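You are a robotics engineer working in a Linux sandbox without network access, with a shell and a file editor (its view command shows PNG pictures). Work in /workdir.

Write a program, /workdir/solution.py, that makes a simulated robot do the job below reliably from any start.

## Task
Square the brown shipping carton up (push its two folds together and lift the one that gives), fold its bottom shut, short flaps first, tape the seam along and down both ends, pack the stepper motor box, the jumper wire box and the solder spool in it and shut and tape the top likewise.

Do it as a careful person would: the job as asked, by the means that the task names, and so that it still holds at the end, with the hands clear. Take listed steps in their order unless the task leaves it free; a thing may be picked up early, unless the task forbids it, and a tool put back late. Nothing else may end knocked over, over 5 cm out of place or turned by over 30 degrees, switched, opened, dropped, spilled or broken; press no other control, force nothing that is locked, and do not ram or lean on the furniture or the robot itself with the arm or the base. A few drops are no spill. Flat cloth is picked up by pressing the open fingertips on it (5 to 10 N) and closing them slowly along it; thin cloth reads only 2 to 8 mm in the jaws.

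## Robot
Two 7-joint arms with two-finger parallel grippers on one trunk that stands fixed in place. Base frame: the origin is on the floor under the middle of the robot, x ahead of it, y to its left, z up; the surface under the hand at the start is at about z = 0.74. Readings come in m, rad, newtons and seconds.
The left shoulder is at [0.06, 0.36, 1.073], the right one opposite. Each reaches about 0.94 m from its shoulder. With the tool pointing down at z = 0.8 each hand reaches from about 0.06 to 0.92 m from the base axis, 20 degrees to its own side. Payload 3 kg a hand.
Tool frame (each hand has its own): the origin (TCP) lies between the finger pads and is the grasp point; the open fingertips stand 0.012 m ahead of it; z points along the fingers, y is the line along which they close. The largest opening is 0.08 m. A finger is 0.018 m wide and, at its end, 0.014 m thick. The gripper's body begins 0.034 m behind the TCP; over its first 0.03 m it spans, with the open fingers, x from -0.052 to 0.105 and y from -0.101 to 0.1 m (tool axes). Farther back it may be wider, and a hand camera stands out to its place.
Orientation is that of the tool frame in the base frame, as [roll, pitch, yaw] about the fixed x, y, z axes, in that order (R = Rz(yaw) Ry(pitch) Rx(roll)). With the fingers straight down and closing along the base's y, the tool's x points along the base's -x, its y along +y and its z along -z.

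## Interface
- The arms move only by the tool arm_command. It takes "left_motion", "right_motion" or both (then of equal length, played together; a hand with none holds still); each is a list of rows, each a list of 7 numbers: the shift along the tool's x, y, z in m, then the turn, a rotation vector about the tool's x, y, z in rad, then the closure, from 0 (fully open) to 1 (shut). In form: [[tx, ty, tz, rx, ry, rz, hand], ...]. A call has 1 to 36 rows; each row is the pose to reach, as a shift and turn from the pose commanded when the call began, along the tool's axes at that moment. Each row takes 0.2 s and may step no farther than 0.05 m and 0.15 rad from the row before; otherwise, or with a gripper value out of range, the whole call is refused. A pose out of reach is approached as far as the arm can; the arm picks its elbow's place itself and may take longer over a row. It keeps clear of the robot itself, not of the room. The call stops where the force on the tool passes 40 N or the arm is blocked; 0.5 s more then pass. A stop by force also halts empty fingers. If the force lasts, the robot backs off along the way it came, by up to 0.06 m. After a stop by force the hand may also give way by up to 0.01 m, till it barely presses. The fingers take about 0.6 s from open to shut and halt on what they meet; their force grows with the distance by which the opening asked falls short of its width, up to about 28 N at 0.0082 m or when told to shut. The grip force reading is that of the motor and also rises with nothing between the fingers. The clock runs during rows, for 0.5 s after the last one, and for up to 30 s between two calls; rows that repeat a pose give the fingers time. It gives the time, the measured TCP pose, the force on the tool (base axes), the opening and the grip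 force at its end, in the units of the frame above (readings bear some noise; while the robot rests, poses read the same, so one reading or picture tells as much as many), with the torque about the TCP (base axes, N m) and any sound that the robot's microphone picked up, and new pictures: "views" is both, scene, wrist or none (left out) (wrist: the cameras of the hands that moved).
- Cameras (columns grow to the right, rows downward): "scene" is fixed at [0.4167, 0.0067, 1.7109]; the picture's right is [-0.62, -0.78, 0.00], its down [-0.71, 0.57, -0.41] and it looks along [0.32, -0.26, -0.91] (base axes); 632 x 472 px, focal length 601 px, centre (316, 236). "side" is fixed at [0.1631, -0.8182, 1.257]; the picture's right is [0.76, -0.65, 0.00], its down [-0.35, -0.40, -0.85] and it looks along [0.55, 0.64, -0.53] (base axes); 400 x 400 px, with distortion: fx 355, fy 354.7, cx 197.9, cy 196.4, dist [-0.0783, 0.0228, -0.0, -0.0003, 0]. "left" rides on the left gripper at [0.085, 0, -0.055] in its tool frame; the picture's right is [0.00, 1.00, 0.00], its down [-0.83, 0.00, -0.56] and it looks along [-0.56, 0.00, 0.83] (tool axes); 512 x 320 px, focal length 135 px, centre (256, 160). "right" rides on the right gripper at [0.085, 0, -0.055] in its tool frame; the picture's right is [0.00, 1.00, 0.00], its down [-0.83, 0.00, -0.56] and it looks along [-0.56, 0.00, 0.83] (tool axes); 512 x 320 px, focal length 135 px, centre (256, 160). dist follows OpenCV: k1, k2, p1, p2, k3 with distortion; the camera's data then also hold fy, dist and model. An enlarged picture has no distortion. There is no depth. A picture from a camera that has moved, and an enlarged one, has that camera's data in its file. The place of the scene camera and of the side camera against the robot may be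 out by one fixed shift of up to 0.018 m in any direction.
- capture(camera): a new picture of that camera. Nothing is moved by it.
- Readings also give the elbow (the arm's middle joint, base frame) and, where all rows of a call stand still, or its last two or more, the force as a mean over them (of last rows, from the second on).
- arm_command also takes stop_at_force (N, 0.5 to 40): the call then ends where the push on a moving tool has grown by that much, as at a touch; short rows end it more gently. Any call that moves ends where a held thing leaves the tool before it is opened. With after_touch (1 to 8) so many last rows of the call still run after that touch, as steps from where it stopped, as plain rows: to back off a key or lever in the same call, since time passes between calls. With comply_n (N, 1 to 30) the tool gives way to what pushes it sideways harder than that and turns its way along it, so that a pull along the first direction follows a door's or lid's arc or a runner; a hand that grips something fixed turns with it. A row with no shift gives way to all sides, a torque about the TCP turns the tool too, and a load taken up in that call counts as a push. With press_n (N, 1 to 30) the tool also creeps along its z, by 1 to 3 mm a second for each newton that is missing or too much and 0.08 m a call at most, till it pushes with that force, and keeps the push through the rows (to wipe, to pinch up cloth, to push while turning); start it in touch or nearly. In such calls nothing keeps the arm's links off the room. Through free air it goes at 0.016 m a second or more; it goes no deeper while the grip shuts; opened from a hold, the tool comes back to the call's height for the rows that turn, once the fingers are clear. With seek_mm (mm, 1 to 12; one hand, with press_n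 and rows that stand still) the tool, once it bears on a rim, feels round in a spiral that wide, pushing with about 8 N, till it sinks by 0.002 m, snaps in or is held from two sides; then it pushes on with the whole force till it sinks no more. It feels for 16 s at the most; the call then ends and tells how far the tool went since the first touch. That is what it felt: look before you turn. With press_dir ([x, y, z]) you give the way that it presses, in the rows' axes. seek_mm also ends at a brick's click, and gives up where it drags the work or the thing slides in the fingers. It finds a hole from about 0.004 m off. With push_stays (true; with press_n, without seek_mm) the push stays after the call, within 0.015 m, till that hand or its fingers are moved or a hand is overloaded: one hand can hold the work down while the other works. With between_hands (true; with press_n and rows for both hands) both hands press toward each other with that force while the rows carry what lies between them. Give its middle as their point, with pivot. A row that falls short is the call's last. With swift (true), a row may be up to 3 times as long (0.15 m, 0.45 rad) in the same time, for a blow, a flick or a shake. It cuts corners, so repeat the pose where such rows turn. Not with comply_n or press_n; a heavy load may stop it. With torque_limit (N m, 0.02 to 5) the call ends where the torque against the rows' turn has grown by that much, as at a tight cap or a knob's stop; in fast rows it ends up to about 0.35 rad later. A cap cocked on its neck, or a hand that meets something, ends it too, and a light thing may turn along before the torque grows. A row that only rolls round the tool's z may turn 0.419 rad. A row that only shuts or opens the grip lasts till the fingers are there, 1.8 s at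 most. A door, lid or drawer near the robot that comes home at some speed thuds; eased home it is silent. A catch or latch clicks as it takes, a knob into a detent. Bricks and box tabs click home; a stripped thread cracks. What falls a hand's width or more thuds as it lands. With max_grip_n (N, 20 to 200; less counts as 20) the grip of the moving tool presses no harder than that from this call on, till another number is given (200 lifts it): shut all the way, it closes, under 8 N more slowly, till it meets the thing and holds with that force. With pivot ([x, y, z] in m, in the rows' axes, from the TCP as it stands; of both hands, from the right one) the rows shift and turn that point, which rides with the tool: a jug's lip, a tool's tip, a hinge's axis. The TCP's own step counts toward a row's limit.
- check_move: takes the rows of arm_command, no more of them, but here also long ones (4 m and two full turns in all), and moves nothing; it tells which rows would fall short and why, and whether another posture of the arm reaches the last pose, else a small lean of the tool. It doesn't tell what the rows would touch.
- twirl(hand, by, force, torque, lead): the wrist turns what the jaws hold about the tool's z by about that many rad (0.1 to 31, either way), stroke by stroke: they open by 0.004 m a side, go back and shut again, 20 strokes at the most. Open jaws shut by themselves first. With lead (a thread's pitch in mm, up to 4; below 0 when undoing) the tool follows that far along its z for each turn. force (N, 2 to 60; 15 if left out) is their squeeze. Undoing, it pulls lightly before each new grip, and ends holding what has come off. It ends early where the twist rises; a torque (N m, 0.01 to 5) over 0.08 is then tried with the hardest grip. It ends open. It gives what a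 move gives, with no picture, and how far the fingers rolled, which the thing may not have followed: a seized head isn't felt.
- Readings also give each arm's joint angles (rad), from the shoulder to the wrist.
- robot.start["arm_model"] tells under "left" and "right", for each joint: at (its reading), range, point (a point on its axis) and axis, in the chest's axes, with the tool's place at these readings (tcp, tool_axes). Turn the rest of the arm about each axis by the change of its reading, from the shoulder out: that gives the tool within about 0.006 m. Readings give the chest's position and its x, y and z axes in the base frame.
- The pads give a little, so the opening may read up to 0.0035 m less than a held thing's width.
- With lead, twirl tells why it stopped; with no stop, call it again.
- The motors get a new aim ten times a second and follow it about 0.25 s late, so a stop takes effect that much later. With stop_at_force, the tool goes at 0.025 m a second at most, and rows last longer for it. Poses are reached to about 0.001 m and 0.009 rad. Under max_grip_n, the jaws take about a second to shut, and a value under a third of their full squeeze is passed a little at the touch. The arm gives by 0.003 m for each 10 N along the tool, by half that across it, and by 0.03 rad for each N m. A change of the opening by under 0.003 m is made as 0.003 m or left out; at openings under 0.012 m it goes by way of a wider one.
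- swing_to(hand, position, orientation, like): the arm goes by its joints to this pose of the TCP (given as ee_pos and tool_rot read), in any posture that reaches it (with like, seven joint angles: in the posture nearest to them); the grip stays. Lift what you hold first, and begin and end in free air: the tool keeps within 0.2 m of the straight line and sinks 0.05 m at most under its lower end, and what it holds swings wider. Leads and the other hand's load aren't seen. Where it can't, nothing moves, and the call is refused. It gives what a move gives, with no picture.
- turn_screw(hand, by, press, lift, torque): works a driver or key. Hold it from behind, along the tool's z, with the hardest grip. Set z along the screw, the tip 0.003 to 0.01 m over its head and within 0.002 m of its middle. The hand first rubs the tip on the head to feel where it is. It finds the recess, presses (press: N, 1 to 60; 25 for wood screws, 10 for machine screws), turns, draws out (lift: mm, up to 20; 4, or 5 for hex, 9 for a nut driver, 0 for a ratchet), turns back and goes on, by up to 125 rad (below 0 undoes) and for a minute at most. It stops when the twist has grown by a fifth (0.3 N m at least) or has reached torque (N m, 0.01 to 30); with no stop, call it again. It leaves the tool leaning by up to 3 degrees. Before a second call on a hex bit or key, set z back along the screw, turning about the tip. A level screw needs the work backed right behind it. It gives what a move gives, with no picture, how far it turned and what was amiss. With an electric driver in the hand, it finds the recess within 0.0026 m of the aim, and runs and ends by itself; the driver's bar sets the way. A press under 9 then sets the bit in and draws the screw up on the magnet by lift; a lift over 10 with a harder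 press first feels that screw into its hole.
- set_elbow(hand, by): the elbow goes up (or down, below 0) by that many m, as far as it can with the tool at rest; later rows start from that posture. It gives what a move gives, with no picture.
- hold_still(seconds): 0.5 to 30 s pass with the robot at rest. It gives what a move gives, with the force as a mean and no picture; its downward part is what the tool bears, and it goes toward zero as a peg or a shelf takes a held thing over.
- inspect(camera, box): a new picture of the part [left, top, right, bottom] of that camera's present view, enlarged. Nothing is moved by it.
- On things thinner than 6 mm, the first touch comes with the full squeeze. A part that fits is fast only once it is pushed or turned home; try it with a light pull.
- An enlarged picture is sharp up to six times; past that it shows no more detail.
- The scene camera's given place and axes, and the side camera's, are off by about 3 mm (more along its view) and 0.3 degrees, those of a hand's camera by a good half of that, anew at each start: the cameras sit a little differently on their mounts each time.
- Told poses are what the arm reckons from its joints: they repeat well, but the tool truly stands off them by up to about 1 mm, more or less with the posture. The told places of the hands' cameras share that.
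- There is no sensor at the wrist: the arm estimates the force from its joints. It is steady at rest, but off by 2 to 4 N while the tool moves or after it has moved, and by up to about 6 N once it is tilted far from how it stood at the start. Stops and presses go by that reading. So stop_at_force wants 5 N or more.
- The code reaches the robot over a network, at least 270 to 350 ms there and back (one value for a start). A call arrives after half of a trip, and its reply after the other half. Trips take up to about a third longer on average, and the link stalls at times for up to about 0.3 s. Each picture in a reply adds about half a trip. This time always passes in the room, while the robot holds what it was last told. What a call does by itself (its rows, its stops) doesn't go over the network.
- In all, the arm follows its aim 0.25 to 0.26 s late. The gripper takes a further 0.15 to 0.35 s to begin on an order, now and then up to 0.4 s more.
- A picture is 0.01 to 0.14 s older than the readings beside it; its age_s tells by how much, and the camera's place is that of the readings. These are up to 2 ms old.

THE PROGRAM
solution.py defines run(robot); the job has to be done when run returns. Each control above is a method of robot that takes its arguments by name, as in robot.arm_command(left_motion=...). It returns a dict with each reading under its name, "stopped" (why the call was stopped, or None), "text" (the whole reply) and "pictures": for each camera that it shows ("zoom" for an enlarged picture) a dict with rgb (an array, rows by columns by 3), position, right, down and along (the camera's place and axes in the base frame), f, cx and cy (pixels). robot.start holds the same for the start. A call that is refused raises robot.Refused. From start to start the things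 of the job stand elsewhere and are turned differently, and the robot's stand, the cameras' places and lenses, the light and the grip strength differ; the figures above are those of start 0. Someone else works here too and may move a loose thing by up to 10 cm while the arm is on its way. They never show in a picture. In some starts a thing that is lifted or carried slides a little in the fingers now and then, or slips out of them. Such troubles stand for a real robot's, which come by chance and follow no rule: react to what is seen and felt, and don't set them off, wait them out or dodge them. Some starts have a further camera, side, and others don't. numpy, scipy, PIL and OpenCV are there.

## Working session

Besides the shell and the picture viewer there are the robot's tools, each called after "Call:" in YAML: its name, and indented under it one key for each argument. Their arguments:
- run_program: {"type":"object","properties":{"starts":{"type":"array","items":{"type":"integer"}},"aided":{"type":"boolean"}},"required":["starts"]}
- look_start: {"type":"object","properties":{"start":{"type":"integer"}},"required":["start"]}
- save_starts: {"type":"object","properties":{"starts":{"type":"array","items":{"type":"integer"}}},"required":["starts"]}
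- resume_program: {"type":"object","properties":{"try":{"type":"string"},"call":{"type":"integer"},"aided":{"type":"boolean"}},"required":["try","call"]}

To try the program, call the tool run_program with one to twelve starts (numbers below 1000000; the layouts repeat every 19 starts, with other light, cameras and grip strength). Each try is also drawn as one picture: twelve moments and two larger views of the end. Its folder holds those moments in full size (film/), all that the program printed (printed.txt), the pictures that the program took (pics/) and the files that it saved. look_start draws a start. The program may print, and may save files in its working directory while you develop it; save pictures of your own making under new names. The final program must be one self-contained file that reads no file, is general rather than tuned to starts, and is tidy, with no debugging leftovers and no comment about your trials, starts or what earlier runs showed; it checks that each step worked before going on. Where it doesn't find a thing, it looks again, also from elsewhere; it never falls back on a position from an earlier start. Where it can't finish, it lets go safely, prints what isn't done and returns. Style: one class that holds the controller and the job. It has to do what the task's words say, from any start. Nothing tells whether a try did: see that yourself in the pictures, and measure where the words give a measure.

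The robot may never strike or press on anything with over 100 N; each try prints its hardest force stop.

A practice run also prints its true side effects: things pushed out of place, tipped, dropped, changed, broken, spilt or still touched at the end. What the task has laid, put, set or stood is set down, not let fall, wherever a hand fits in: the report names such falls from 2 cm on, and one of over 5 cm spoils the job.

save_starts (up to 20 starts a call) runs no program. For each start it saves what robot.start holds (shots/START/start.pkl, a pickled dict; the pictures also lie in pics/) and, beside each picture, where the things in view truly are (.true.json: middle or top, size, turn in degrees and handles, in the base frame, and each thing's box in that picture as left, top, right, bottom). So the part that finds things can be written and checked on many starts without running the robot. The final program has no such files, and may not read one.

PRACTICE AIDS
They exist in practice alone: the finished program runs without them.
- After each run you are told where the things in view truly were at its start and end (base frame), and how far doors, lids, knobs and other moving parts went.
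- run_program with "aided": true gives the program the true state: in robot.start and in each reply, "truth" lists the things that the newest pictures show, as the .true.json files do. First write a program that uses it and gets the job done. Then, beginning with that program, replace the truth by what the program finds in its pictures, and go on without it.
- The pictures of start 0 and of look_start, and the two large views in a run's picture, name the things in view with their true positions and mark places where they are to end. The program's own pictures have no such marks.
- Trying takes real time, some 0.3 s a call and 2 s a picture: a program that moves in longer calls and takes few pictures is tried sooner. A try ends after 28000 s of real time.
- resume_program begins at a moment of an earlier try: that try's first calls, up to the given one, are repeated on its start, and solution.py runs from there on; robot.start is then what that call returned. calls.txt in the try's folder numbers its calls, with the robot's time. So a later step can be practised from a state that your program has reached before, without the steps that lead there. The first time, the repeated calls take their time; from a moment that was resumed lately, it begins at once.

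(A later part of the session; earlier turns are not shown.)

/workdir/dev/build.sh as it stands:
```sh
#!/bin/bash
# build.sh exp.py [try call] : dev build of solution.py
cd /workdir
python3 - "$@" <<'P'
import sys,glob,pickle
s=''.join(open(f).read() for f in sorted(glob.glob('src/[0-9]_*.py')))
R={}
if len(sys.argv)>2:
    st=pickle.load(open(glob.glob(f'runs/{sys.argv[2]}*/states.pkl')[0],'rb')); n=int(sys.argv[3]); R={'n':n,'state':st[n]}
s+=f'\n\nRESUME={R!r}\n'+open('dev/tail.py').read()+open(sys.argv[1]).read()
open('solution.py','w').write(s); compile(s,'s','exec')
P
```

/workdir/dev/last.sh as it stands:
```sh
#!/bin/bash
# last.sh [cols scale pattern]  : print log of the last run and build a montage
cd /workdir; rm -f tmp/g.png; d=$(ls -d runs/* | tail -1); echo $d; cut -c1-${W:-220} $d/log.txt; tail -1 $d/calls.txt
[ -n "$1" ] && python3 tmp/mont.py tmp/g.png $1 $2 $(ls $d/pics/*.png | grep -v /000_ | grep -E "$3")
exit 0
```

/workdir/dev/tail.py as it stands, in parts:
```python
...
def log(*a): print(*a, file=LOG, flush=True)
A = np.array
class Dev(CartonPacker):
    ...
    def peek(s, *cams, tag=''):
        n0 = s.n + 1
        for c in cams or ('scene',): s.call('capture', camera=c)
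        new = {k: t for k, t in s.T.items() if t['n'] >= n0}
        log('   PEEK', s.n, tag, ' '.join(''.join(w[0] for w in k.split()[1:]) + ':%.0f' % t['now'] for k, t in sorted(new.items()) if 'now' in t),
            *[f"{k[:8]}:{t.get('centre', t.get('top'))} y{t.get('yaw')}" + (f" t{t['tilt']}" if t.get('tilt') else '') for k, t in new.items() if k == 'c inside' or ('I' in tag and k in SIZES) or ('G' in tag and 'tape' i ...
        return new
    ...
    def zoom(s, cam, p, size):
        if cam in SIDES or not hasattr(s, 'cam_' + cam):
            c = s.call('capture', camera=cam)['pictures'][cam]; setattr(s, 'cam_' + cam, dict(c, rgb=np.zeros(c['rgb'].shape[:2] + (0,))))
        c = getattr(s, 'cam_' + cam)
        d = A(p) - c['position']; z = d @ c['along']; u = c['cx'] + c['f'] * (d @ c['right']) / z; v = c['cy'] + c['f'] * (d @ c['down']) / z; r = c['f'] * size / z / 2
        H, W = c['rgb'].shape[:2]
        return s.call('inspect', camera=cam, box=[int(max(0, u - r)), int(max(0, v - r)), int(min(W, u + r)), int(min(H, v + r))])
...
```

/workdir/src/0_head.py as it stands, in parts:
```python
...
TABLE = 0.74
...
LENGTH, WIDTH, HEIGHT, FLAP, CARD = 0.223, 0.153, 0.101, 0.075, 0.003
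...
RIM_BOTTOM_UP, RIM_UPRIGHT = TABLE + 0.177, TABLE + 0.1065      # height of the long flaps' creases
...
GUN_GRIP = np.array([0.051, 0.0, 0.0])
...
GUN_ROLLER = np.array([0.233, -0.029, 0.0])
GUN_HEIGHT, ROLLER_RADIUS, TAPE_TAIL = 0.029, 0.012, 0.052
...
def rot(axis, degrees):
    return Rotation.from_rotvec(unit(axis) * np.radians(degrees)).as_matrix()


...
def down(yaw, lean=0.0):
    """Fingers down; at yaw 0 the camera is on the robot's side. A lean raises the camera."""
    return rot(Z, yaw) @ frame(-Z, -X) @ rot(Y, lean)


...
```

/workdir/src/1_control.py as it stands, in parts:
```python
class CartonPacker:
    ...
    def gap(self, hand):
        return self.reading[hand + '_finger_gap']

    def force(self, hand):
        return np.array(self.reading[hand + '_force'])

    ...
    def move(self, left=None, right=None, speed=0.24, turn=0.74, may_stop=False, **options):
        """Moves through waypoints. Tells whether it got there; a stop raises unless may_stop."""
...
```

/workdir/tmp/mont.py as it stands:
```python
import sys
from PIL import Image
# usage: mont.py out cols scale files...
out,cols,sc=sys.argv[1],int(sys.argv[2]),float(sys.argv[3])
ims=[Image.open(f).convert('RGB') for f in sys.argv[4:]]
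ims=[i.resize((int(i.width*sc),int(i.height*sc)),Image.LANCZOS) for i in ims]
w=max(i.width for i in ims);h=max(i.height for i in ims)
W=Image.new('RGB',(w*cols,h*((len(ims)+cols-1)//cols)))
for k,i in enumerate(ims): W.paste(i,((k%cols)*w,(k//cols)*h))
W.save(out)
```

Call:
resume_program:
  try: "035_start2"
  call: 54
  aided: true

```text
start 2: the program ran to its end; ended at 261 s after 60 calls; force stops 0; side effects: none; picture: runs/036_start2/film.png
truly, at the start (base frame, m): brown shipping carton middle [0.562, -0.084, 0.742], turned -93.0 degrees; stepper motor box middle [0.848, -0.01, 0.764], turned 120.0 degrees; brown shipping carton inside top [0.518, -0.081, 0.818], turned -93.0 degrees; jumper wire box middle [0.636, 0.107, 0.755], turned 81.0 degrees; solder spool middle [0.813, 0.095, 0.755], turned 72.0 degrees; brown shipping carton back wall middle [0.553, -0.233, 0.751], turned to 178.0 degrees (shut 90.0, open 0.0); brown shipping carton right wall middle [0.551, -0.269, 0.744], turned to 2.0 degrees (shut 90.0, open 0.0); brown shipping carton back top flap middle [0.642, -0.238, 0.751], turned to 0.0 degrees (shut 90.0, open 0.0); brown shipping carton back bottom flap middle [0.465, -0.228, 0.751], turned to 0.0 degrees (shut 90.0, open 0.0); brown shipping carton right bottom flap middle [0.467, -0.264, 0.744], turned to -0.0 degrees (shut 90.0, open 0.0); purple resistor block middle [0.712, 0.418, 0.765], turned -90.0 degrees; brown shipping carton front top flap middle [0.651, -0.089, 0.742], turned to 0.0 degrees (shut 90.0, open 0.0); brown shipping carton left wall middle [0.564, -0.049, 0.748], turned to 2.0 degrees (shut 90.0, open 0.0); brown shipping carton front bottom flap middle [0.473, -0.079, 0.742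], turned to 0.0 degrees (shut 90.0, open 0.0); brown shipping carton left top flap middle [0.649, -0.053, 0.748], turned to 0.0 degrees (shut 90.0, open 0.0); blue resistor block middle [0.782, 0.418, 0.765], turned -90.0 degrees
truly, at the end (base frame, m): brown shipping carton middle [0.609, -0.108, 0.866], turned 20.0 degrees; stepper motor box middle [0.848, -0.01, 0.764], turned 120.0 degrees; brown shipping carton inside top [0.583, -0.036, 0.911], turned 20.0 degrees; jumper wire box middle [0.8, 0.21, 0.755], turned -20.0 degrees; solder spool middle [0.813, 0.095, 0.755], turned 72.0 degrees; brown shipping carton back bottom flap middle [0.574, 0.01, 0.94], turned to 53.3 degrees (shut 90.0, open 0.0); brown shipping carton back wall middle [0.563, 0.039, 0.866], turned to 92.6 degrees (shut 90.0, open 0.0); brown shipping carton front bottom flap middle [0.6, -0.081, 0.942], turned to 49.2 degrees (shut 90.0, open 0.0); brown shipping carton left bottom flap middle [0.518, -0.061, 0.913], turned to 90.0 degrees (shut 90.0, open 0.0); brown shipping carton left wall middle [0.481, -0.073, 0.866], turned to 87.4 degrees (shut 90.0, open 0.0); brown shipping carton right bottom flap middle [0.655, -0.008, 0.913], turned to 89.9 degrees (shut 90.0, open 0.0); brown shipping carton back top flap middle [0.563, 0.039, 0.778], turned to -0.3 degrees (shut 90.0, open 0.0); brown shipping carton left top flap middle [0.481, -0.073, 0.782], turned to 0.0 degrees (shut 90.0, open 0.0); brown shipping carton front top flap middle [0.609, -0.107, 0.778], turned to 1.3 degrees (shut 90.0, open 0.0); purple resistor block middle [0.712, 0.418, 0.765], turned -90.0 degrees
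truly, parts that move: brown shipping carton back wall turns from 90 (shut) to 0 (open) degrees: 178 at the start, 48.8 to 178 on the way, 92.6 at the end; brown shipping carton right wall turns from 90 (shut) to 0 (open) degrees: 2 at the start, 2 to 131.2 on the way, 89.9 at the end; brown shipping carton back top flap turns from 90 (shut) to 0 (open) degrees: 0 at the start, -1.1 to 1.2 on the way, -0.3 at the end; brown shipping carton back bottom flap turns from 90 (shut) to 0 (open) degrees: 0 at the start, -4.1 to 90.4 on the way, 53.3 at the end; brown shipping carton right bottom flap turns from 90 (shut) to 0 (open) degrees: -0 at the start, -0 to 157 on the way, 89.9 at the end; brown shipping carton front top flap turns from 90 (shut) to 0 (open) degrees: 0 at the start, 0 to 3.5 on the way, 1.3 at the end; brown shipping carton left wall turns from 90 (shut) to 0 (open) degrees: 2 at the start, 2 to 131.2 on the way, 87.4 at the end; brown shipping carton front bottom flap turns from 90 (shut) to 0 (open) degrees: 0 at the start, -2.8 to 90.3 on the way, 49.2 at the end
```

```bash
cd /workdir && W=250 dev/last.sh | grep -v go_home
```

```text
runs/036_start2
   PEEK 55  bbf:0 btf:0 bw:99 fbf:0 lbf:0 ltf:0 lw:81 rbf:-0 rtf:-0 rw:81 c inside:[0.515, 0.013, 0.818] y-90.0
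   side [0.56   0.0006 0.74  ] 0.0
#56 t121 roll_over |l e[0,-1,-1] F[-2,0,-1] |r e[0,0,0] F[0,0,-1]
#57 t122 roll_over |l e[1,5,0] F[-2,10,-1] |r e[1,-5,1] F[0,-9,3]
#58 t124 roll_over |l e[0,5,-1] F[-1,9,-2] |r e[1,-5,-1] F[1,-10,-3]
#59 t128 roll_over |l e[1,5,0] F[-2,9,-1] |r e[1,-5,0] F[0,-9,0]
#60 t129 roll_over |l e[0,0,0] F[-2,-1,0] |r e[0,1,0] F[1,1,-1]
#61 t131 roll_over |l e[0,0,0] F[-2,-1,-1] |r e[0,-1,0] F[1,1,-1]
   PEEK 65  bbf:0 bw:90 fbf:0 ftf:0 lbf:0 ltf:0 lw:90 rbf:-0 rtf:-0 rw:90 c inside:[0.579, -0.04, 0.911] y-90.0
#66 t144 swivel |r e[0,0,0] F[1,-1,2]
#67 t147 swivel |r e[0,0,0] F[2,-1,2] gap3.5
#68 t153 swivel |r e[0,0,0] F[1,0,0] gap3.5
#69 t154 swivel |r e[0,0,0] F[2,1,1]
#70 t156 swivel |r e[0,0,0] F[3,0,0]
   PEEK 73  bbf:0 btf:1 bw:104 fbf:-0 ftf:0 lbf:0 ltf:0 lw:76 rbf:-0 rw:76 c inside:[0.579, -0.04, 0.911] y22.0
#74 t165 fold_short_f |l e[0,0,0] F[0,0,0] gap0.0 |r e[0,0,0] F[2,0,-2] gap0.0
#75 t168 fold_short_f |l e[-1,-4,8] F[-5,-7,13] gap0.0 |r e[3,3,8] F[8,6,15] gap0.0 the right wrist leant on something, up to 4 N
#76 t170 fold_short_f |l e[-1,-2,3] F[-2,-2,5] gap0.0 |r e[3,2,5] F[8,4,8] gap0.0 the right wrist leant on something, up to 5 N
#77 t173 fold_short_f |l e[0,0,0] F[1,0,-1] gap0.0 |r e[1,0,0] F[1,-1,0] gap0.0
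   PEEK 81  bbf:-1 btf:0 bw:92 fbf:-2 ftf:1 lbf:85 ltf:0 lw:88 rbf:82 rw:88 c inside:[0.577, -0.043, 0.911] y19.0
#82 t184 fold_long_fl |l e[0,0,0] F[-1,-1,0] |r e[0,0,0] F[1,0,1]
#83 t185 fold_long_fl |l e[-1,5,-1] F[-6,9,-1] |r e[3,-6,1] F[7,-11,-2]
#84 t187 fold_long_fl |l e[0,-1,3] F[-2,-1,7] |r e[0,0,3] F[2,0,6]
#85 t190 fold_long_fl |l e[-1,0,0] F[0,0,-2] |r e[0,0,0] F[1,0,0]
   PEEK 89  bbf:45 btf:1 bw:90 fbf:45 ftf:1 lbf:87 ltf:0 lw:90 rbf:87 rw:90 c inside:[0.578, -0.043, 0.911] y19.0
#90 t199 hold_flaps_s |l e[0,0,0] F[-1,0,0]
#91 t202 hold_flaps_s |l e[0,-1,5] F[-1,0,11]
   PEEK 92  bbf:90 btf:1 bw:90 fbf:90 ftf:1 lbf:90 ltf:0 lw:90 rbf:90 c inside:[0.579, -0.044, 0.911] y19.0
#93 t205 take_gun |r e[0,0,0] F[2,0,-1]
#94 t207 take_gun |r e[0,1,0] F[2,0,-1]
#95 t209 take_gun |r e[-1,1,0] F[1,2,1] gap22.1
#96 t211 take_gun |r e[-1,0,0] F[2,-1,-5] gap22.1
#97 t216 run_tape |r e[-1,0,1] F[2,-1,-2] gap22.1
#98 t219 run_tape |r e[1,0,0] F[4,1,-5] gap22.7
#99 t222 run_tape |r e[0,0,3] F[3,-1,4] gap22.1
#100 t227 run_tape |l e[0,2,0] F[-1,2,1]
#101 t228 run_tape |l e[0,-1,6] F[-2,0,11]
#102 t233 run_tape |r e[0,0,0] F[2,0,0] gap23.0
#103 t239 run_tape |r e[0,0,2] F[0,-1,6] gap30.1
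#104 t242 run_tape |r e[0,0,3] F[0,-2,9] gap33.3
#105 t245 run_tape |l e[0,0,0] F[-1,0,0] |r e[0,-1,0] F[1,0,-5] gap22.1
#106 t249 put_gun_back |r e[0,0,-1] F[2,0,-4] gap22.1
#107 t251 put_gun_back |r e[0,0,1] F[1,1,1] gap22.1
#108 t252 put_gun_back |r e[0,0,0] F[3,0,0]
#109 t254 put_gun_back |r e[0,0,0] F[3,0,0]
   PEEK 114 G bbf:53 btf:-0 bw:93 fbf:49 ftf:1 lbf:90 ltf:0 lw:87 rbf:90 c inside:[0.583, -0.036, 0.911] y20.0
114 260.3 s capture
```

```bash
cd /workdir && ls runs/036_start2 runs/036_start2/film && cat dev/e12.py dev/e13.py dev/e10.py && cat dev/steps.py | tail -25
```

```text
runs/036_start2:
calls.txt
film
film.png
log.txt
pics
printed.txt
solution.py
states.pkl

runs/036_start2/film:
00_59s.png
01_71s.png
02_93s.png
03_106s.png
04_117s.png
05_139s.png
06_147s.png
07_170s.png
08_190s.png
09_209s.png
10_253s.png
11_261s.png
def run(robot):
    b=Bot(robot)
    c=A([.634,-.0655,.9185]); T=-X
    e=A([.7505,-.0655,.9185]); f=A([.5235,-.0655,.9185])
    b.cmd['right']=gun(e-X*0.06+Z*0.007,T,-30)
    b.go(left=(b.cmd['left'][0]+A([-.02,0,.03]),),v=0.05,tag='lift')
    b.look('side')
    R=frame([0,-np.sin(rad(35)),-np.cos(rad(35))],Y)
    p=c+A([0.02,.068,.015])
    b.go(left=[(A([.5,.1,1.0]),),(p+A([0,.06,.05]),R,0),(p+Z*0.01,)],tag='+')
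    b.go(left=(p-Z*0.006,),v=0.02,tag='hold')
    b.go(right=gun(f+X*0.06+Z*0.007,T,-30),v=0.05,tag='g')
    b.zoom('side',c,0.3); b.look('side',tag='G')
    b.go(right=gun(f+Z*0.007,T,-40),v=0.05,tag='h')
    b.go(right=[gun(f+(-X*np.sin(rad(a))*0.004+Z*np.cos(rad(a))*0.007),T,-40-a/4) for a in range(10,91,10)],v=0.03,w=0.4,tag='i')
    b.go(right=gun(f-X*0.004-Z*0.03,T,-62),v=0.03,tag='j')
    b.go(right=gun(f-X*0.004-Z*0.06,T,-62),v=0.03,tag='+k')
    b.zoom('side',f,0.3); b.look('side','scene',tag='G')
def run(robot):
    b=Bot(robot)
    c=A([.634,-.0655,.9185]); T=-X
    e=A([.7505,-.0655,.9185]); f=A([.5235,-.0655,.9185])
    b.cmd['right']=gun(f+Z*0.007,T,-40)
    b.go(right=[gun(f+(-X*np.sin(rad(a))*0.013+Z*np.cos(rad(a))*0.008),T,-40-a/6) for a in range(10,91,10)],v=0.03,w=0.4,tag='+i')
    b.go(right=gun(f-X*0.012-Z*0.01,T,-55),v=0.03,tag='+j')
    b.go(right=gun(f-X*0.009-Z*0.02,T,-55),v=0.03,tag='+j')
    b.go(right=gun(f-X*0.009-Z*0.04,T,-55),v=0.03,tag='+j')
    b.go(right=gun(f-X*0.009-Z*0.06,T,-55),v=0.03,tag='+k')
    b.look('right')
    for n in(-45,-38,-32,-26):
        b.go(right=gun(f-X*(0.009+max(0,n+38)*0.0004)-Z*0.06,T,n),v=0.03,w=0.3,tag='+n%d'%n)
    b.look('right')
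    b.go(right=gun(f-X*0.03-Z*0.06,T,-26),v=0.03,tag='+off')
    b.go(right=gun(f-X*0.06-Z*0.06,T,-26),v=0.03,tag='+off')
    b.look('right')
    b.go(right=gun(f-X*0.06-Y*0.1+Z*0.1,T,-26),v=0.1,tag='+off')
    b.zoom('side',f,0.3); b.look('side','scene',tag='G')
def run(robot):
    b=Bot(robot)
    c=A([.634,-.0655,.9185]); T=-X
    e=A([.7505,-.0655,.9185])
    b.go(right=gun(e+X*0.02-Z*0.055,T,0),v=0.02,tag='a0')
    for r in(.012,.008,.004,0.0): b.go(right=gun(e+X*r-Z*0.055,T,0),v=0.02,tag='a')
    b.go(right=gun(e+X*r-Z*0.03,T,0),v=0.03,tag='b')
    b.go(right=gun(e+X*r-Z*0.005,T,0),v=0.03,tag='c')
    b.zoom('side',e,0.2)
    b.go(right=[gun(e+(X*np.cos(rad(a))*0.003+Z*np.sin(rad(a))*0.007),T,-a/3) for a in range(10,91,10)],v=0.03,w=0.4,tag='d')
    b.zoom('side',e,0.2)
    b.go(right=gun(e-X*0.03+Z*0.007,T,-30),v=0.03,tag='e')
    b.zoom('side',e,0.2)
    b.go(right=gun(e-X*0.06+Z*0.007,T,-30),v=0.03,tag='f')
    b.zoom('side',e,0.2); b.look('side','scene',tag='G')
    log([ (k,t) for k,t in b.T.items() if 'tape' in k])
        return L,(c+lean@(-0.009*u+(0.012-depth)*Z),lean@RR)
    def sweep(angs,F=lambda a:0,**k): both(b,[at(x,F(x)) for x in angs],**k)
    sweep([2],lambda a:28,v=0.02,tag='push')
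    sweep(range(3,12),lambda a:28,v=0.04)
    sweep(range(12,61,2),lambda a:max(2,28*(12/a)**1.6),v=0.05)
    sweep(range(60,115,3),v=0.08)
    sweep(range(114,135,2),v=0.08,tag='134')
    b.call('hold_still',seconds=2)
    b.go(right=[(at(x,0)[1][0]+Z*0.0006*(134-x),) for x in range(134,85,-3)],v=0.08)
    b.go(right=(b.cmd['right'][0]-u*0.09+Z*0.02,RR),left=(b.cmd['left'][0]+u*0.04+Z*0.18,RL))
def flap_pose(c,Q,half,s,th,r,ph,F=0,back=0,g=0.3,along=0):
    t=rad(th); i=-s*Y; R=frame(i*np.cos(rad(ph))-Z*np.sin(rad(ph)),Z)
    d=i*np.sin(t)+Z*np.cos(t); n=-i*np.cos(t)+Z*np.sin(t)
    k=min((R@A([x,0,.012]) for x in(-.009,.009)),key=lambda v:v@n)
    return (c+Q@(-i*(half+back)+r*d+n*(0.0015-F/3000)-k+X*along),Q@R,g)
def box_pose(b):
    T=b.T; l,r=A(T['c left wall']['centre']),A(T['c right wall']['centre']); d=l-r
    return (l+r)/2,np.degrees(np.arctan2(d[1],d[0]))
def chk(o):
    if o['stopped']: raise SystemExit('stopped')
    return o
ROLLER=A([.233,-.029,0]); GP=A([.051,0,0])
def gun(c,T,n):
    G=np.c_[-Z,-T,np.cross(Z,T)]@rot(Z,-n)
    return (A(c)+G@(GP-ROLLER),G@DOWN)
```

View /workdir/runs/036_start2/film.png

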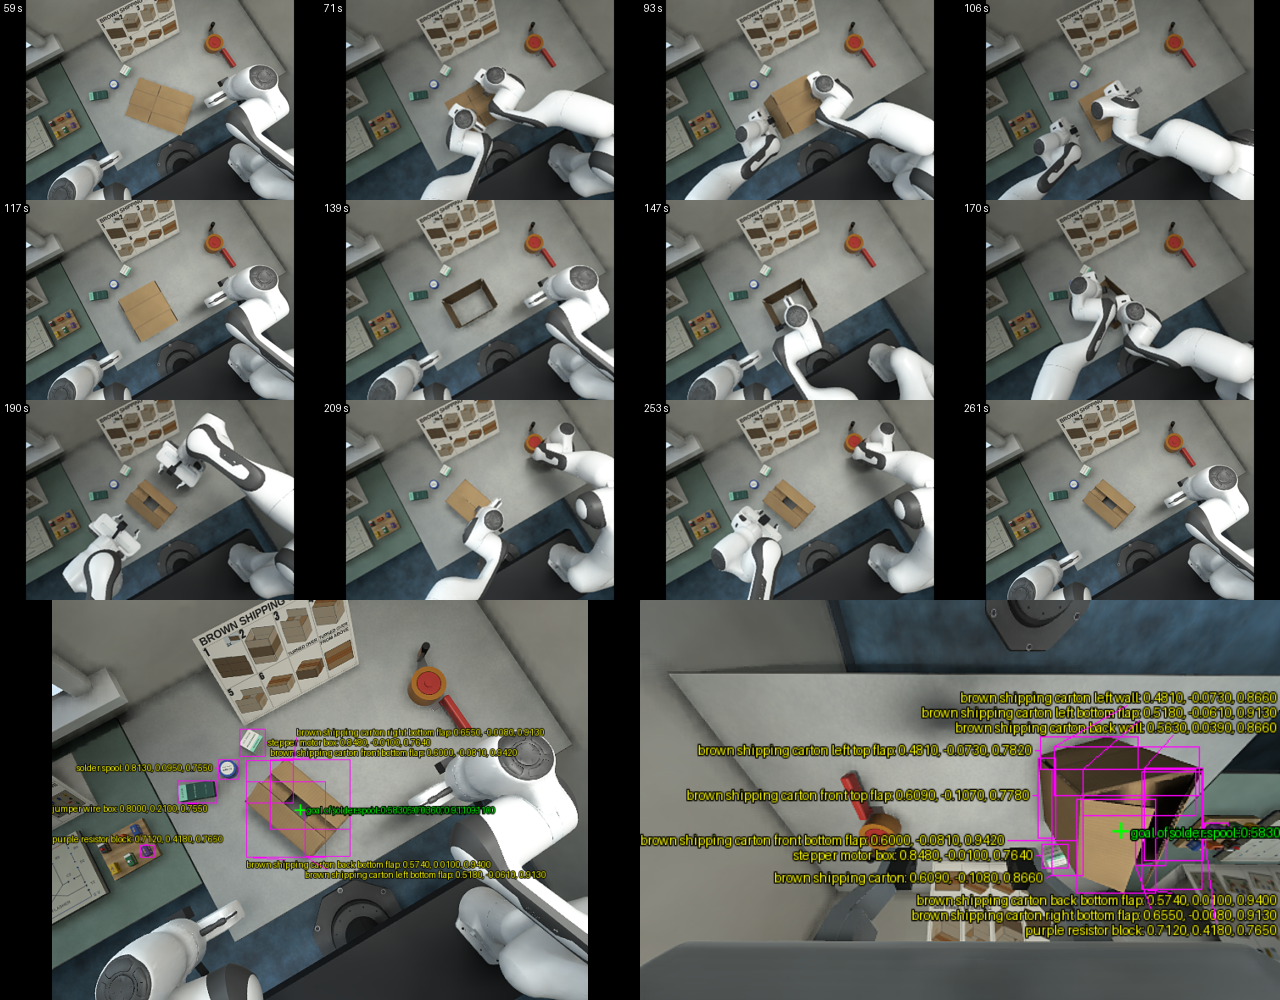

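```bash
cd /workdir && for d in runs/02[5-9]* runs/030*; do echo == $d; cut -c1-200 $d/log.txt | grep -v '^ *$' | tail -32; done; grep -n heard runs/036_start2/printed.txt runs/036_start2/log.txt
```

```text
== runs/025_start2
#1 t259 a r p[ 0.7969 -0.0658  1.0455] e[ 0.4 -0.3  0. ] er0.3 F[4.2, -1.9, -4.3] gap0.0221 g24.7
#2 t261 b r p[ 0.7972 -0.0662  1.0707] e[ 0.7 -0.7  0.2] er0.4 F[3.6, 0.1, -4.5] gap0.0221 g25.4
#3 t263 c r p[ 0.7973 -0.0663  1.1008] e[ 0.8 -0.8  0.3] er0.7 F[1.9, -0.6, -5.3] gap0.0221 g24.6
#5 t270 d r p[ 0.6507 -0.0663  1.0868] e[-0.1 -0.8  1.6] er0.9 F[-1.0, -0.7, -4.9] gap0.0221 g25.1
#7 t273 e r p[ 0.6012 -0.0659  1.0874] e[ 0.4 -0.4  2.2] er1.0 F[2.1, 0.5, -4.9] gap0.0221 g24.3
#9 t276 f r p[ 0.5565 -0.0688  1.0921] e[ 5.7 -3.3  6.9] er1.7 F[22.6, -1.6, 1.6] gap0.0221 g24.8
   LOOK 13 G bbf:90 btf:-1 bw:93 fbf:90 ftf:3 lbf:91 ltf:0 lw:87 rbf:90 c inside:[0.629, -0.068, 0.914] y0.0 tNone red tape gun:[0.599, -0.067, 1.075] y1.0 t90
[('red tape gun', {'name': 'red tape gun', 'centre': [0.599, -0.067, 1.075], 'size': [0.307, 0.125, 0.058], 'yaw': 1.0, 'tilt': 90, 'foot_top_z': [0.924, 1.227], 'handles': [[0.519, -0.069, 1.128]], '
== runs/026_start2
#1 t2 swing r p[ 0.62   -0.6009  0.9297] e[ 0.  -0.9 -0.3] er0.3 F[1.6, 0.7, -0.1] gap0.08 g0.0 M[0.03, -0.09, -0.15] q[-0.56  0.36  0.16  1.97 -0.08  0.82 -0.44]
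   LOOK 3 G ftf:0 lbf:0 ltf:0 lw:2 rtf:-0 c inside:[0.518, -0.081, 0.818] y-93.0 tNone red tape gun:[0.693, -0.579, 0.769] y2.0 t0
   LOOK 7 G bbf:0 btf:0 bw:178 ftf:0 ltf:0 rbf:-0 rtf:-0 rw:2 c inside:[0.518, -0.081, 0.818] y-93.0 tNone
{'name': 'red tape gun', 'centre': [0.693, -0.579, 0.769], 'size': [0.307, 0.125, 0.058], 'yaw': 2.0, 'tilt': 0, 'foot_top_z': [0.74, 0.798], 'handles': [[0.6, -0.601, 0.769]], 'n': 5}
== runs/027_start2
#1 t260 a0 r p[ 0.7989 -0.0654  1.0457] e[-0.6  0.1  0.2] er0.7 F[2.5, -0.2, -4.9] gap0.0221 g24.7
#2 t261 a r p[ 0.7926 -0.0668  1.0464] e[ 1.1 -1.3  0.9] er0.6 F[5.6, -0.5, -6.0] gap0.0221 g25.4
#3 t262 a r p[ 0.7887 -0.0668  1.0463] e[ 1.2 -1.3  0.8] er0.7 F[6.8, -0.2, -5.3] gap0.0224 g24.6
#4 t263 a r p[ 0.7845 -0.0666  1.0462] e[ 1.  -1.1  0.7] er0.8 F[6.2, -0.3, -4.7] gap0.0227 g24.5
#5 t264 a r p[ 0.7805 -0.0666  1.0458] e[ 1.  -1.1  0.3] er0.8 F[6.8, -1.3, -4.6] gap0.023 g25.2
#6 t266 b r p[ 0.781  -0.0672  1.0704] e[ 1.5 -1.7 -0.1] er0.5 F[4.9, 0.7, -5.1] gap0.023 g25.0
    !! ['heard: rip']
#7 t268 c r p[ 0.7807 -0.0668  1.0958] e[ 1.2 -1.3  0.3] er0.5 F[3.9, 0.7, -4.1] gap0.023 g24.6
    !! ['heard: rip']
#9 t272 d r p[ 0.6859 -0.0667  1.1002] e[ 1.3 -1.2  2.6] er0.3 F[5.2, -1.5, -2.0] gap0.0224 g25.2
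    !! ['heard: rip']
#11 t275 e r p[ 0.6547 -0.0658  1.1024] e[ 0.1 -0.3  4.8] er0.4 F[1.6, -0.3, 1.7] gap0.023 g25.1
#13 t277 f r p[ 0.6246 -0.0655  1.1025] e[-0.   0.   4.9] er0.5 F[1.7, -0.8, 1.6] gap0.023 g24.9
    !! ['heard: rip']
   LOOK 16 G bbf:90 bw:93 fbf:90 ftf:1 lbf:91 ltf:0 lw:87 rbf:90 rw:87 c inside:[0.634, -0.065, 0.911] y0.0 tNone red tape gun:[0.663, -0.065, 1.076] y1.0 t90
[('red tape gun', {'name': 'red tape gun', 'centre': [0.663, -0.065, 1.076], 'size': [0.307, 0.125, 0.058], 'yaw': 1.0, 'tilt': 90, 'foot_top_z': [0.914, 1.238], 'handles': [[0.597, -0.066, 1.144]], '
== runs/028_start2
#1 t280 lift l p[ 0.53   -0.0645  0.9546] e[ 0.2  0.8 -9. ] er0.6 F[-0.2, 0.0, -1.4] gap0.0522 g0.1
   LOOK 2  bbf:90 bw:93 fbf:90 ftf:0 lbf:91 ltf:0 lw:87 rbf:90 rw:87 c inside:[0.634, -0.064, 0.911] y0.0 tNone
#3 t287 + l p[0.6542 0.0038 0.9346] e[ 0.2  1.3 -8.9] er0.6 F[-1.1, 0.3, 1.6] gap0.08 g0.1 M[-0.29, -0.08, -0.03] q[-0.62  1.26  1.34  1.78 -0.91  0.78 -0.69]
#4 t288 hold l p[0.6541 0.0032 0.9334] e[0.1 0.7 5.9] er0.4 F[-5.6, 1.5, 31.2] gap0.0797 g0.1
#5 t292 g r p[ 0.517  -0.0664  1.1028] e[-0.6 -0.9  5.2] er0.2 F[2.6, -0.6, 1.5] gap0.023 g25.5
    !! ['heard: rip, rip']
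   LOOK 8 G bbf:90 bw:93 fbf:90 ftf:2 lbf:91 ltf:0 lw:87 rbf:90 rw:87 c inside:[0.634, -0.067, 0.911] y0.0 tNone red tape gun:[0.556, -0.066, 1.076] y1.0 t90
#9 t296 h r p[ 0.428  -0.0663  1.0894] e[-0.7 -0.8  5.8] er0.5 F[1.6, -0.4, -0.4] gap0.0227 g25.0
    !! ['heard: rip, rip']
#10 t300 i r p[ 0.3704 -0.0664  1.0356] e[-1.1 -0.9  7.3] er0.7 F[-0.6, 0.3, 3.0] gap0.0227 g24.7
#11 t302 j r p[ 0.3712 -0.0659  1.0075] e[-1.2 -0.4  8. ] er1.3 F[2.0, 0.5, 4.6] gap0.0262 g25.4
    !! ['heard: rip']
#12 t304 +k r p[ 0.3702 -0.0657  0.9771] e[-2.2 -0.2  7.6] er2.0 F[0.7, -0.1, 4.1] gap0.0307 g25.4 M[0.26, -1.73, 0.23] q[-0.34  0.    0.64  2.78  1.85  1.47 -0.77]
   LOOK 15 G bbf:90 bw:93 fbf:90 ftf:2 lbf:91 ltf:0 lw:87 rbf:90 rw:87 c inside:[0.634, -0.067, 0.911] y0.0 tNone red tape gun:[0.418, -0.065, 0.991] y1.0 t90
== runs/029_start2
#1 t300 +i r p[ 0.3773 -0.0663  1.0523] e[-0.7 -0.8  5.7] er1.0 F[0.6, 0.6, -4.9] gap0.0221 g25.0 M[0.34, 0.1, 0.37] q[-0.32 -0.3   0.62  2.81  1.9   1.56 -0.34]
#2 t301 +j r p[ 0.3777 -0.0665  1.0427] e[-1.3 -1.   6.1] er1.0 F[1.5, -0.6, -3.4] gap0.0221 g24.5 M[0.2, 0.0, 0.46] q[-0.32 -0.26  0.62  2.8   1.89  1.55 -0.37]
#3 t302 +j r p[ 0.3808 -0.0665  1.0316] e[-1.2 -1.   5. ] er1.0 F[1.7, 0.2, -6.0] gap0.0221 g24.8 M[0.39, 0.08, 0.31] q[-0.33 -0.21  0.63  2.79  1.88  1.54 -0.41]
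#4 t304 +j r p[ 0.3811 -0.0663  1.0123] e[-0.9 -0.8  5.7] er1.0 F[1.1, -1.1, -4.4] gap0.0221 g24.7 M[0.27, 0.2, 0.27] q[-0.34 -0.13  0.63  2.78  1.86  1.51 -0.48]
#5 t306 +k r p[ 0.3808 -0.0667  0.9922] e[-1.2 -1.2  5.6] er1.0 F[1.4, -0.2, -3.9] gap0.0221 g24.1 M[-0.02, 0.19, 0.23] q[-0.34 -0.04  0.63  2.77  1.85  1.48 -0.55]
   LOOK 6  bbf:90 bw:93 fbf:90 ftf:2 lbf:91 ltf:0 lw:87 rbf:90 c inside:[0.634, -0.067, 0.911] y0.0 tNone
#7 t308 +n-45 r p[ 0.4048 -0.0666  1.0134] e[-1.5 -1.1  5.7] er0.9 F[0.1, -0.8, -5.5] gap0.0221 g24.7 M[0.46, 0.13, 0.31] q[-0.34 -0.06  0.62  2.71  1.83  1.48 -0.3 ]
#8 t310 +n-38 r p[ 0.423  -0.0662  1.0252] e[-2.3 -0.7  5.4] er0.9 F[-2.6, -0.3, -3.4] gap0.0221 g24.8 M[0.18, 0.19, 0.17] q[-0.35 -0.05  0.61  2.66  1.81  1.47 -0.13]
    !! ['heard: snap']
#9 t312 +n-32 r p[ 0.4368 -0.0654  1.0344] e[-3.4  0.1  6.2] er1.5 F[-6.8, 0.9, -0.2] gap0.0221 g24.5 M[0.19, 0.47, 0.19] q[-0.35 -0.04  0.6   2.62  1.8   1.46  0.01]
#10 t313 +n-26 r p[ 0.452  -0.0647  1.0433] e[-4.   0.8  8.5] er1.6 F[-11.7, -0.5, 8.4] gap0.0227 g25.0 M[0.15, 0.43, 0.15] q[-0.35 -0.02  0.59  2.58  1.78  1.45  0.14]
   LOOK 11  bbf:90 bw:93 fbf:90 ftf:2 lbf:91 ltf:0 lw:87 rbf:90 c inside:[0.634, -0.066, 0.911] y0.0 tNone
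#12 t315 +off r p[ 0.4391 -0.0665  1.0397] e[-0.7 -1.   4.9] er0.7 F[1.4, -0.6, -4.3] gap0.0227 g24.9 M[0.21, 0.1, 0.22] q[-0.34 -0.05  0.59  2.62  1.8   1.47  0.12]
#13 t317 +off r p[ 0.4088 -0.0659  1.0396] e[-1.  -0.4  4.8] er0.6 F[0.9, -0.9, -4.6] gap0.0227 g25.4 M[0.28, 0.11, 0.2] q[-0.32 -0.14  0.59  2.71  1.84  1.5   0.11]
   LOOK 14  bbf:90 bw:93 fbf:90 ftf:2 lbf:91 ltf:0 lw:87 rbf:90 c inside:[0.634, -0.067, 0.911] y0.0 tNone
#15 t320 +off r p[ 0.4106 -0.1672  1.1999] e[ 0.8 -1.7  5.1] er0.6 F[2.2, -0.6, -5.3] gap0.0224 g24.9 M[0.33, -0.19, 0.32] q[-0.45 -0.56  0.34  2.68  1.64  1.81  0.55]
   LOOK 19 G bbf:90 bw:93 fbf:90 ftf:2 lbf:91 ltf:0 lw:87 rbf:90 c inside:[0.634, -0.067, 0.911] y0.0 tNone red tape gun:[0.444, -0.168, 1.166] y-3.0 t89
== runs/030_start2
#1 t2 go_home |l e[1,0,0] F[-1,1,0] |r e[2,0,0] F[1,1,0]
#2 t4 go_home |l e[-1,0,0] F[-2,0,0]
#3 t6 go_home |r e[0,0,0] F[2,0,2]
   PEEK 4 I bbf:0 btf:0 bw:178 fbf:0 lbf:0 lw:2 rbf:-0 rw:2 stepper :[0.848, -0.01, 0.764] y120.0 c inside:[0.518, -0.081, 0.818] y-93.0 jumper w:[0.636, 0.107, 0.755] y81.0 solder s:[0.813, 0.095, 0.
Traceback (most recent call last):
  File "solution.py", line 473, in run
    try: main(b)
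         ~~~~^^^
  File "solution.py", line 479, in main
    b.take_item(JUMPER,p,yaw,0)
    ~~~~~~~~~~~^^^^^^^^^^^^^^^^
  File "solution.py", line 389, in take_item
    self.move(left=[(tcp + Z * 0.12, axes, 0), (tcp + Z * 0.03,)])
    ~~~~~~~~~^^^^^^^^^^^^^^^^^^^^^^^^^^^^^^^^^^^^^^^^^^^^^^^^^^^^^
  File "solution.py", line 146, in move
    raise RuntimeError(f'a move was cut short ({trouble})')
RuntimeError: a move was cut short (a pose is out of reach)
#5 t13 take_item |l e[0,0,0] F[0,0,-1] LIM q[1.59,1.6,-1.71,1.96,1.55,1.71,2.07] left hand out of reach, approached as far as the arm can: row 18 (row 18: joint 7 at its end (1 is at the shoulder); sh
```

```bash
cd /workdir && cat > dev/x6.py <<'P'
def main(b):
    c,a=A([.579,-.044,.74]),19
    axes = rot(Z, a); top = c + Z * (RIM_BOTTOM_UP - TABLE + CARD / 2); end=(LENGTH + CARD) / 2
    def gun(along, height, tilt, aside=0.0):
        held = axes @ np.column_stack([-Z, X, -Y]) @ rot(Z, tilt)
        return top + axes @ np.array([along, aside, height]) + held @ (GUN_GRIP - GUN_ROLLER), held @ down(0)
    def st(tag):
        log('    ',tag,'F',(axes.T@b.force('right')).round(1),'M',(axes.T@b.reading['right_wrist_torque']).round(2),'gap',b.gap('right'))
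    b.move(right=[gun(0, 0.05, 0, -0.25), gun(end + 0.03, 0.03, 0), gun(end + 0.025, -TAPE_TAIL, 0)]); st('free')
    b.peek('side',tag='G')
    for r in(.016,.012,.008,.004,0,-.004): b.move(right=gun(end+r,-TAPE_TAIL,0),speed=.02); st(r)
    b.zoom('side',top+axes@X*end,.2); b.peek('side',tag='G')
    for h in(-.04,-.03,-.015,-.005): b.move(right=gun(end+r,h,0),speed=.03); st(h)
    b.zoom('side',top+axes@X*end,.2); b.peek('side',tag='G')
P
dev/build.sh dev/x6.py 036 96
```

```text
(no output)
```

Call:
resume_program:
  try: "036_start2"
  call: 96
  aided: true

```text
start 2: the program ran to its end; ended at 231 s after 17 calls; force stops 0; side effects: spares carton back bottom is still touched; spares carton front bottom is still touched; spares gun is still touched; picture: runs/037_start2/film.png
truly, at the start (base frame, m): brown shipping carton middle [0.562, -0.084, 0.742], turned -93.0 degrees; stepper motor box middle [0.848, -0.01, 0.764], turned 120.0 degrees; brown shipping carton inside top [0.518, -0.081, 0.818], turned -93.0 degrees; jumper wire box middle [0.636, 0.107, 0.755], turned 81.0 degrees; solder spool middle [0.813, 0.095, 0.755], turned 72.0 degrees; brown shipping carton back wall middle [0.553, -0.233, 0.751], turned to 178.0 degrees (shut 90.0, open 0.0); brown shipping carton right wall middle [0.551, -0.269, 0.744], turned to 2.0 degrees (shut 90.0, open 0.0); brown shipping carton back top flap middle [0.642, -0.238, 0.751], turned to 0.0 degrees (shut 90.0, open 0.0); brown shipping carton back bottom flap middle [0.465, -0.228, 0.751], turned to 0.0 degrees (shut 90.0, open 0.0); brown shipping carton right bottom flap middle [0.467, -0.264, 0.744], turned to -0.0 degrees (shut 90.0, open 0.0); purple resistor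 block middle [0.712, 0.418, 0.765], turned -90.0 degrees; brown shipping carton front top flap middle [0.651, -0.089, 0.742], turned to 0.0 degrees (shut 90.0, open 0.0); brown shipping carton left wall middle [0.564, -0.049, 0.748], turned to 2.0 degrees (shut 90.0, open 0.0); brown shipping carton front bottom flap middle [0.473, -0.079, 0.742], turned to 0.0 degrees (shut 90.0, open 0.0); brown shipping carton left top flap middle [0.649, -0.053, 0.748], turned to 0.0 degrees (shut 90.0, open 0.0); blue resistor block middle [0.782, 0.418, 0.765], turned -90.0 degrees
truly, at the end (base frame, m): brown shipping carton middle [0.603, -0.115, 0.867], turned 20.0 degrees; stepper motor box middle [0.848, -0.01, 0.764], turned 120.0 degrees; brown shipping carton inside top [0.577, -0.043, 0.911], turned 20.0 degrees; jumper wire box middle [0.8, 0.21, 0.755], turned -20.0 degrees; solder spool middle [0.813, 0.095, 0.755], turned 72.0 degrees; brown shipping carton left bottom flap middle [0.508, -0.068, 0.913], turned to 90.0 degrees (shut 90.0, open 0.0); brown shipping carton left wall middle [0.472, -0.08, 0.866], turned to 89.6 degrees (shut 90.0, open 0.0); red tape gun middle [0.726, 0.021, 1.055], turned 91.0 degrees; brown shipping carton front bottom flap middle [0.59, -0.08, 0.917], turned to 90.3 degrees (shut 90.0, open 0.0); brown shipping carton back bottom flap middle [0.565, -0.006, 0.917], turned to 90.3 degrees (shut 90.0, open 0.0); brown shipping carton back wall middle [0.552, 0.03, 0.867], turned to 90.4 degrees (shut 90.0, open 0.0); brown shipping carton left top flap middle [0.472, -0.08, 0.782], turned to 0.0 degrees (shut 90.0, open 0.0); brown shipping carton right bottom flap middle [0.646, -0.018, 0.914], turned to 90.0 degrees (shut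 90.0, open 0.0); brown shipping carton front top flap middle [0.603, -0.115, 0.778], turned to 1.3 degrees (shut 90.0, open 0.0); brown shipping carton back top flap middle [0.552, 0.029, 0.778], turned to 0.7 degrees (shut 90.0, open 0.0)
truly, parts that move: brown shipping carton back wall turns from 90 (shut) to 0 (open) degrees: 178 at the start, 89.4 to 178 on the way, 90.4 at the end; brown shipping carton right wall turns from 90 (shut) to 0 (open) degrees: 2 at the start, 2 to 90.6 on the way, 89.6 at the end; brown shipping carton back top flap turns from 90 (shut) to 0 (open) degrees: 0 at the start, 0 to 1.2 on the way, 0.7 at the end; brown shipping carton back bottom flap turns from 90 (shut) to 0 (open) degrees: 0 at the start, -4.1 to 90.3 on the way, 90.3 at the end; brown shipping carton right bottom flap turns from 90 (shut) to 0 (open) degrees: -0 at the start, -0 to 157 on the way, 90 at the end; brown shipping carton front top flap turns from 90 (shut) to 0 (open) degrees: 0 at the start, 0 to 1.3 on the way, 1.3 at the end; brown shipping carton left wall turns from 90 (shut) to 0 (open) degrees: 2 at the start, 2 to 90.6 on the way, 89.6 at the end; brown shipping carton front bottom flap turns from 90 (shut) to 0 (open) degrees: 0 at the start, -2.8 to 90.3 on the way, 90.3 at the end
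```

```bash
cd /workdir && W=250 dev/last.sh 2 1 zoom | grep -v go_home
```

```text
runs/037_start2
     free F [ 1.2 -1.6 -2.6] M [ 0.02 -0.06  0.33] gap 0.0221
#97 t216 main |r e[0,0,0] F[2,-1,-3] gap22.1
   PEEK 98 G bbf:90 btf:1 bw:90 fbf:90 ftf:1 lbf:90 ltf:0 lw:90 rbf:90 rw:90 c inside:[0.579, -0.044, 0.911] y19.0 red tape:[0.749, 0.03, 1.006] y108.0 t108
     0.016 F [ 1.9 -1.3 -4. ] M [ 0.08 -0.28  0.38] gap 0.0221
#99 t218 main |r e[0,0,0] F[2,-1,-4] gap22.1
     0.012 F [ 4.4 -0.5 -4.7] M [ 0.35 -0.68 -0.05] gap 0.0221
#100 t219 main |r e[1,0,0] F[4,1,-5] gap22.1
     0.008 F [ 5.8 -0.2 -3.4] M [ 0.15 -0.97  0.03] gap 0.0221
#101 t220 main |r e[2,0,0] F[6,2,-3] gap22.1
     0.004 F [ 6.6 -0.6 -3.2] M [ 0.14 -0.94 -0.04] gap 0.0224
#102 t221 main |r e[2,0,0] F[6,2,-3] gap22.4
     0 F [ 5.5 -0.9 -3.7] M [ 0.19 -0.88 -0.09] gap 0.0227
#103 t222 main |r e[2,0,1] F[6,1,-4] gap22.7
     -0.004 F [ 5.9 -0.6 -3.3] M [ 0.07 -1.12 -0.14] gap 0.023
#104 t223 main |r e[2,0,0] F[6,1,-3] gap23.0
   PEEK 107 G bbf:90 btf:1 bw:90 fbf:90 ftf:1 lbf:90 ltf:0 lw:90 rbf:90 rw:90 c inside:[0.577, -0.044, 0.911] y19.0 red tape:[0.727, 0.022, 1.008] y92.0 t108
     -0.04 F [ 6.8  0.7 -4.6] M [ 0.13 -1.05 -0.07] gap 0.023
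#108 t226 main |r e[1,-1,0] F[6,3,-5] gap23.0
     -0.03 F [ 5.9 -1.3 -6. ] M [ 0.18 -0.95 -0.05] gap 0.023
#109 t227 main |r e[1,0,-1] F[6,1,-6] gap23.0
     -0.015 F [ 5.  -2.  -3.6] M [-0.04 -0.73  0.04] gap 0.023
#110 t228 main |r e[1,0,0] F[5,0,-4] gap23.0
     -0.005 F [ 5.4 -2.1 -4. ] M [ 0.11 -1.01 -0.01] gap 0.023
#111 t230 main |r e[1,0,0] F[6,0,-4] gap23.0
   PEEK 113 G bbf:90 btf:1 bw:90 fbf:90 ftf:1 lbf:90 ltf:0 lw:90 rbf:90 rw:90 c inside:[0.577, -0.043, 0.911] y20.0 red tape:[0.726, 0.021, 1.055] y91.0 t108
113 230.4 s capture
```

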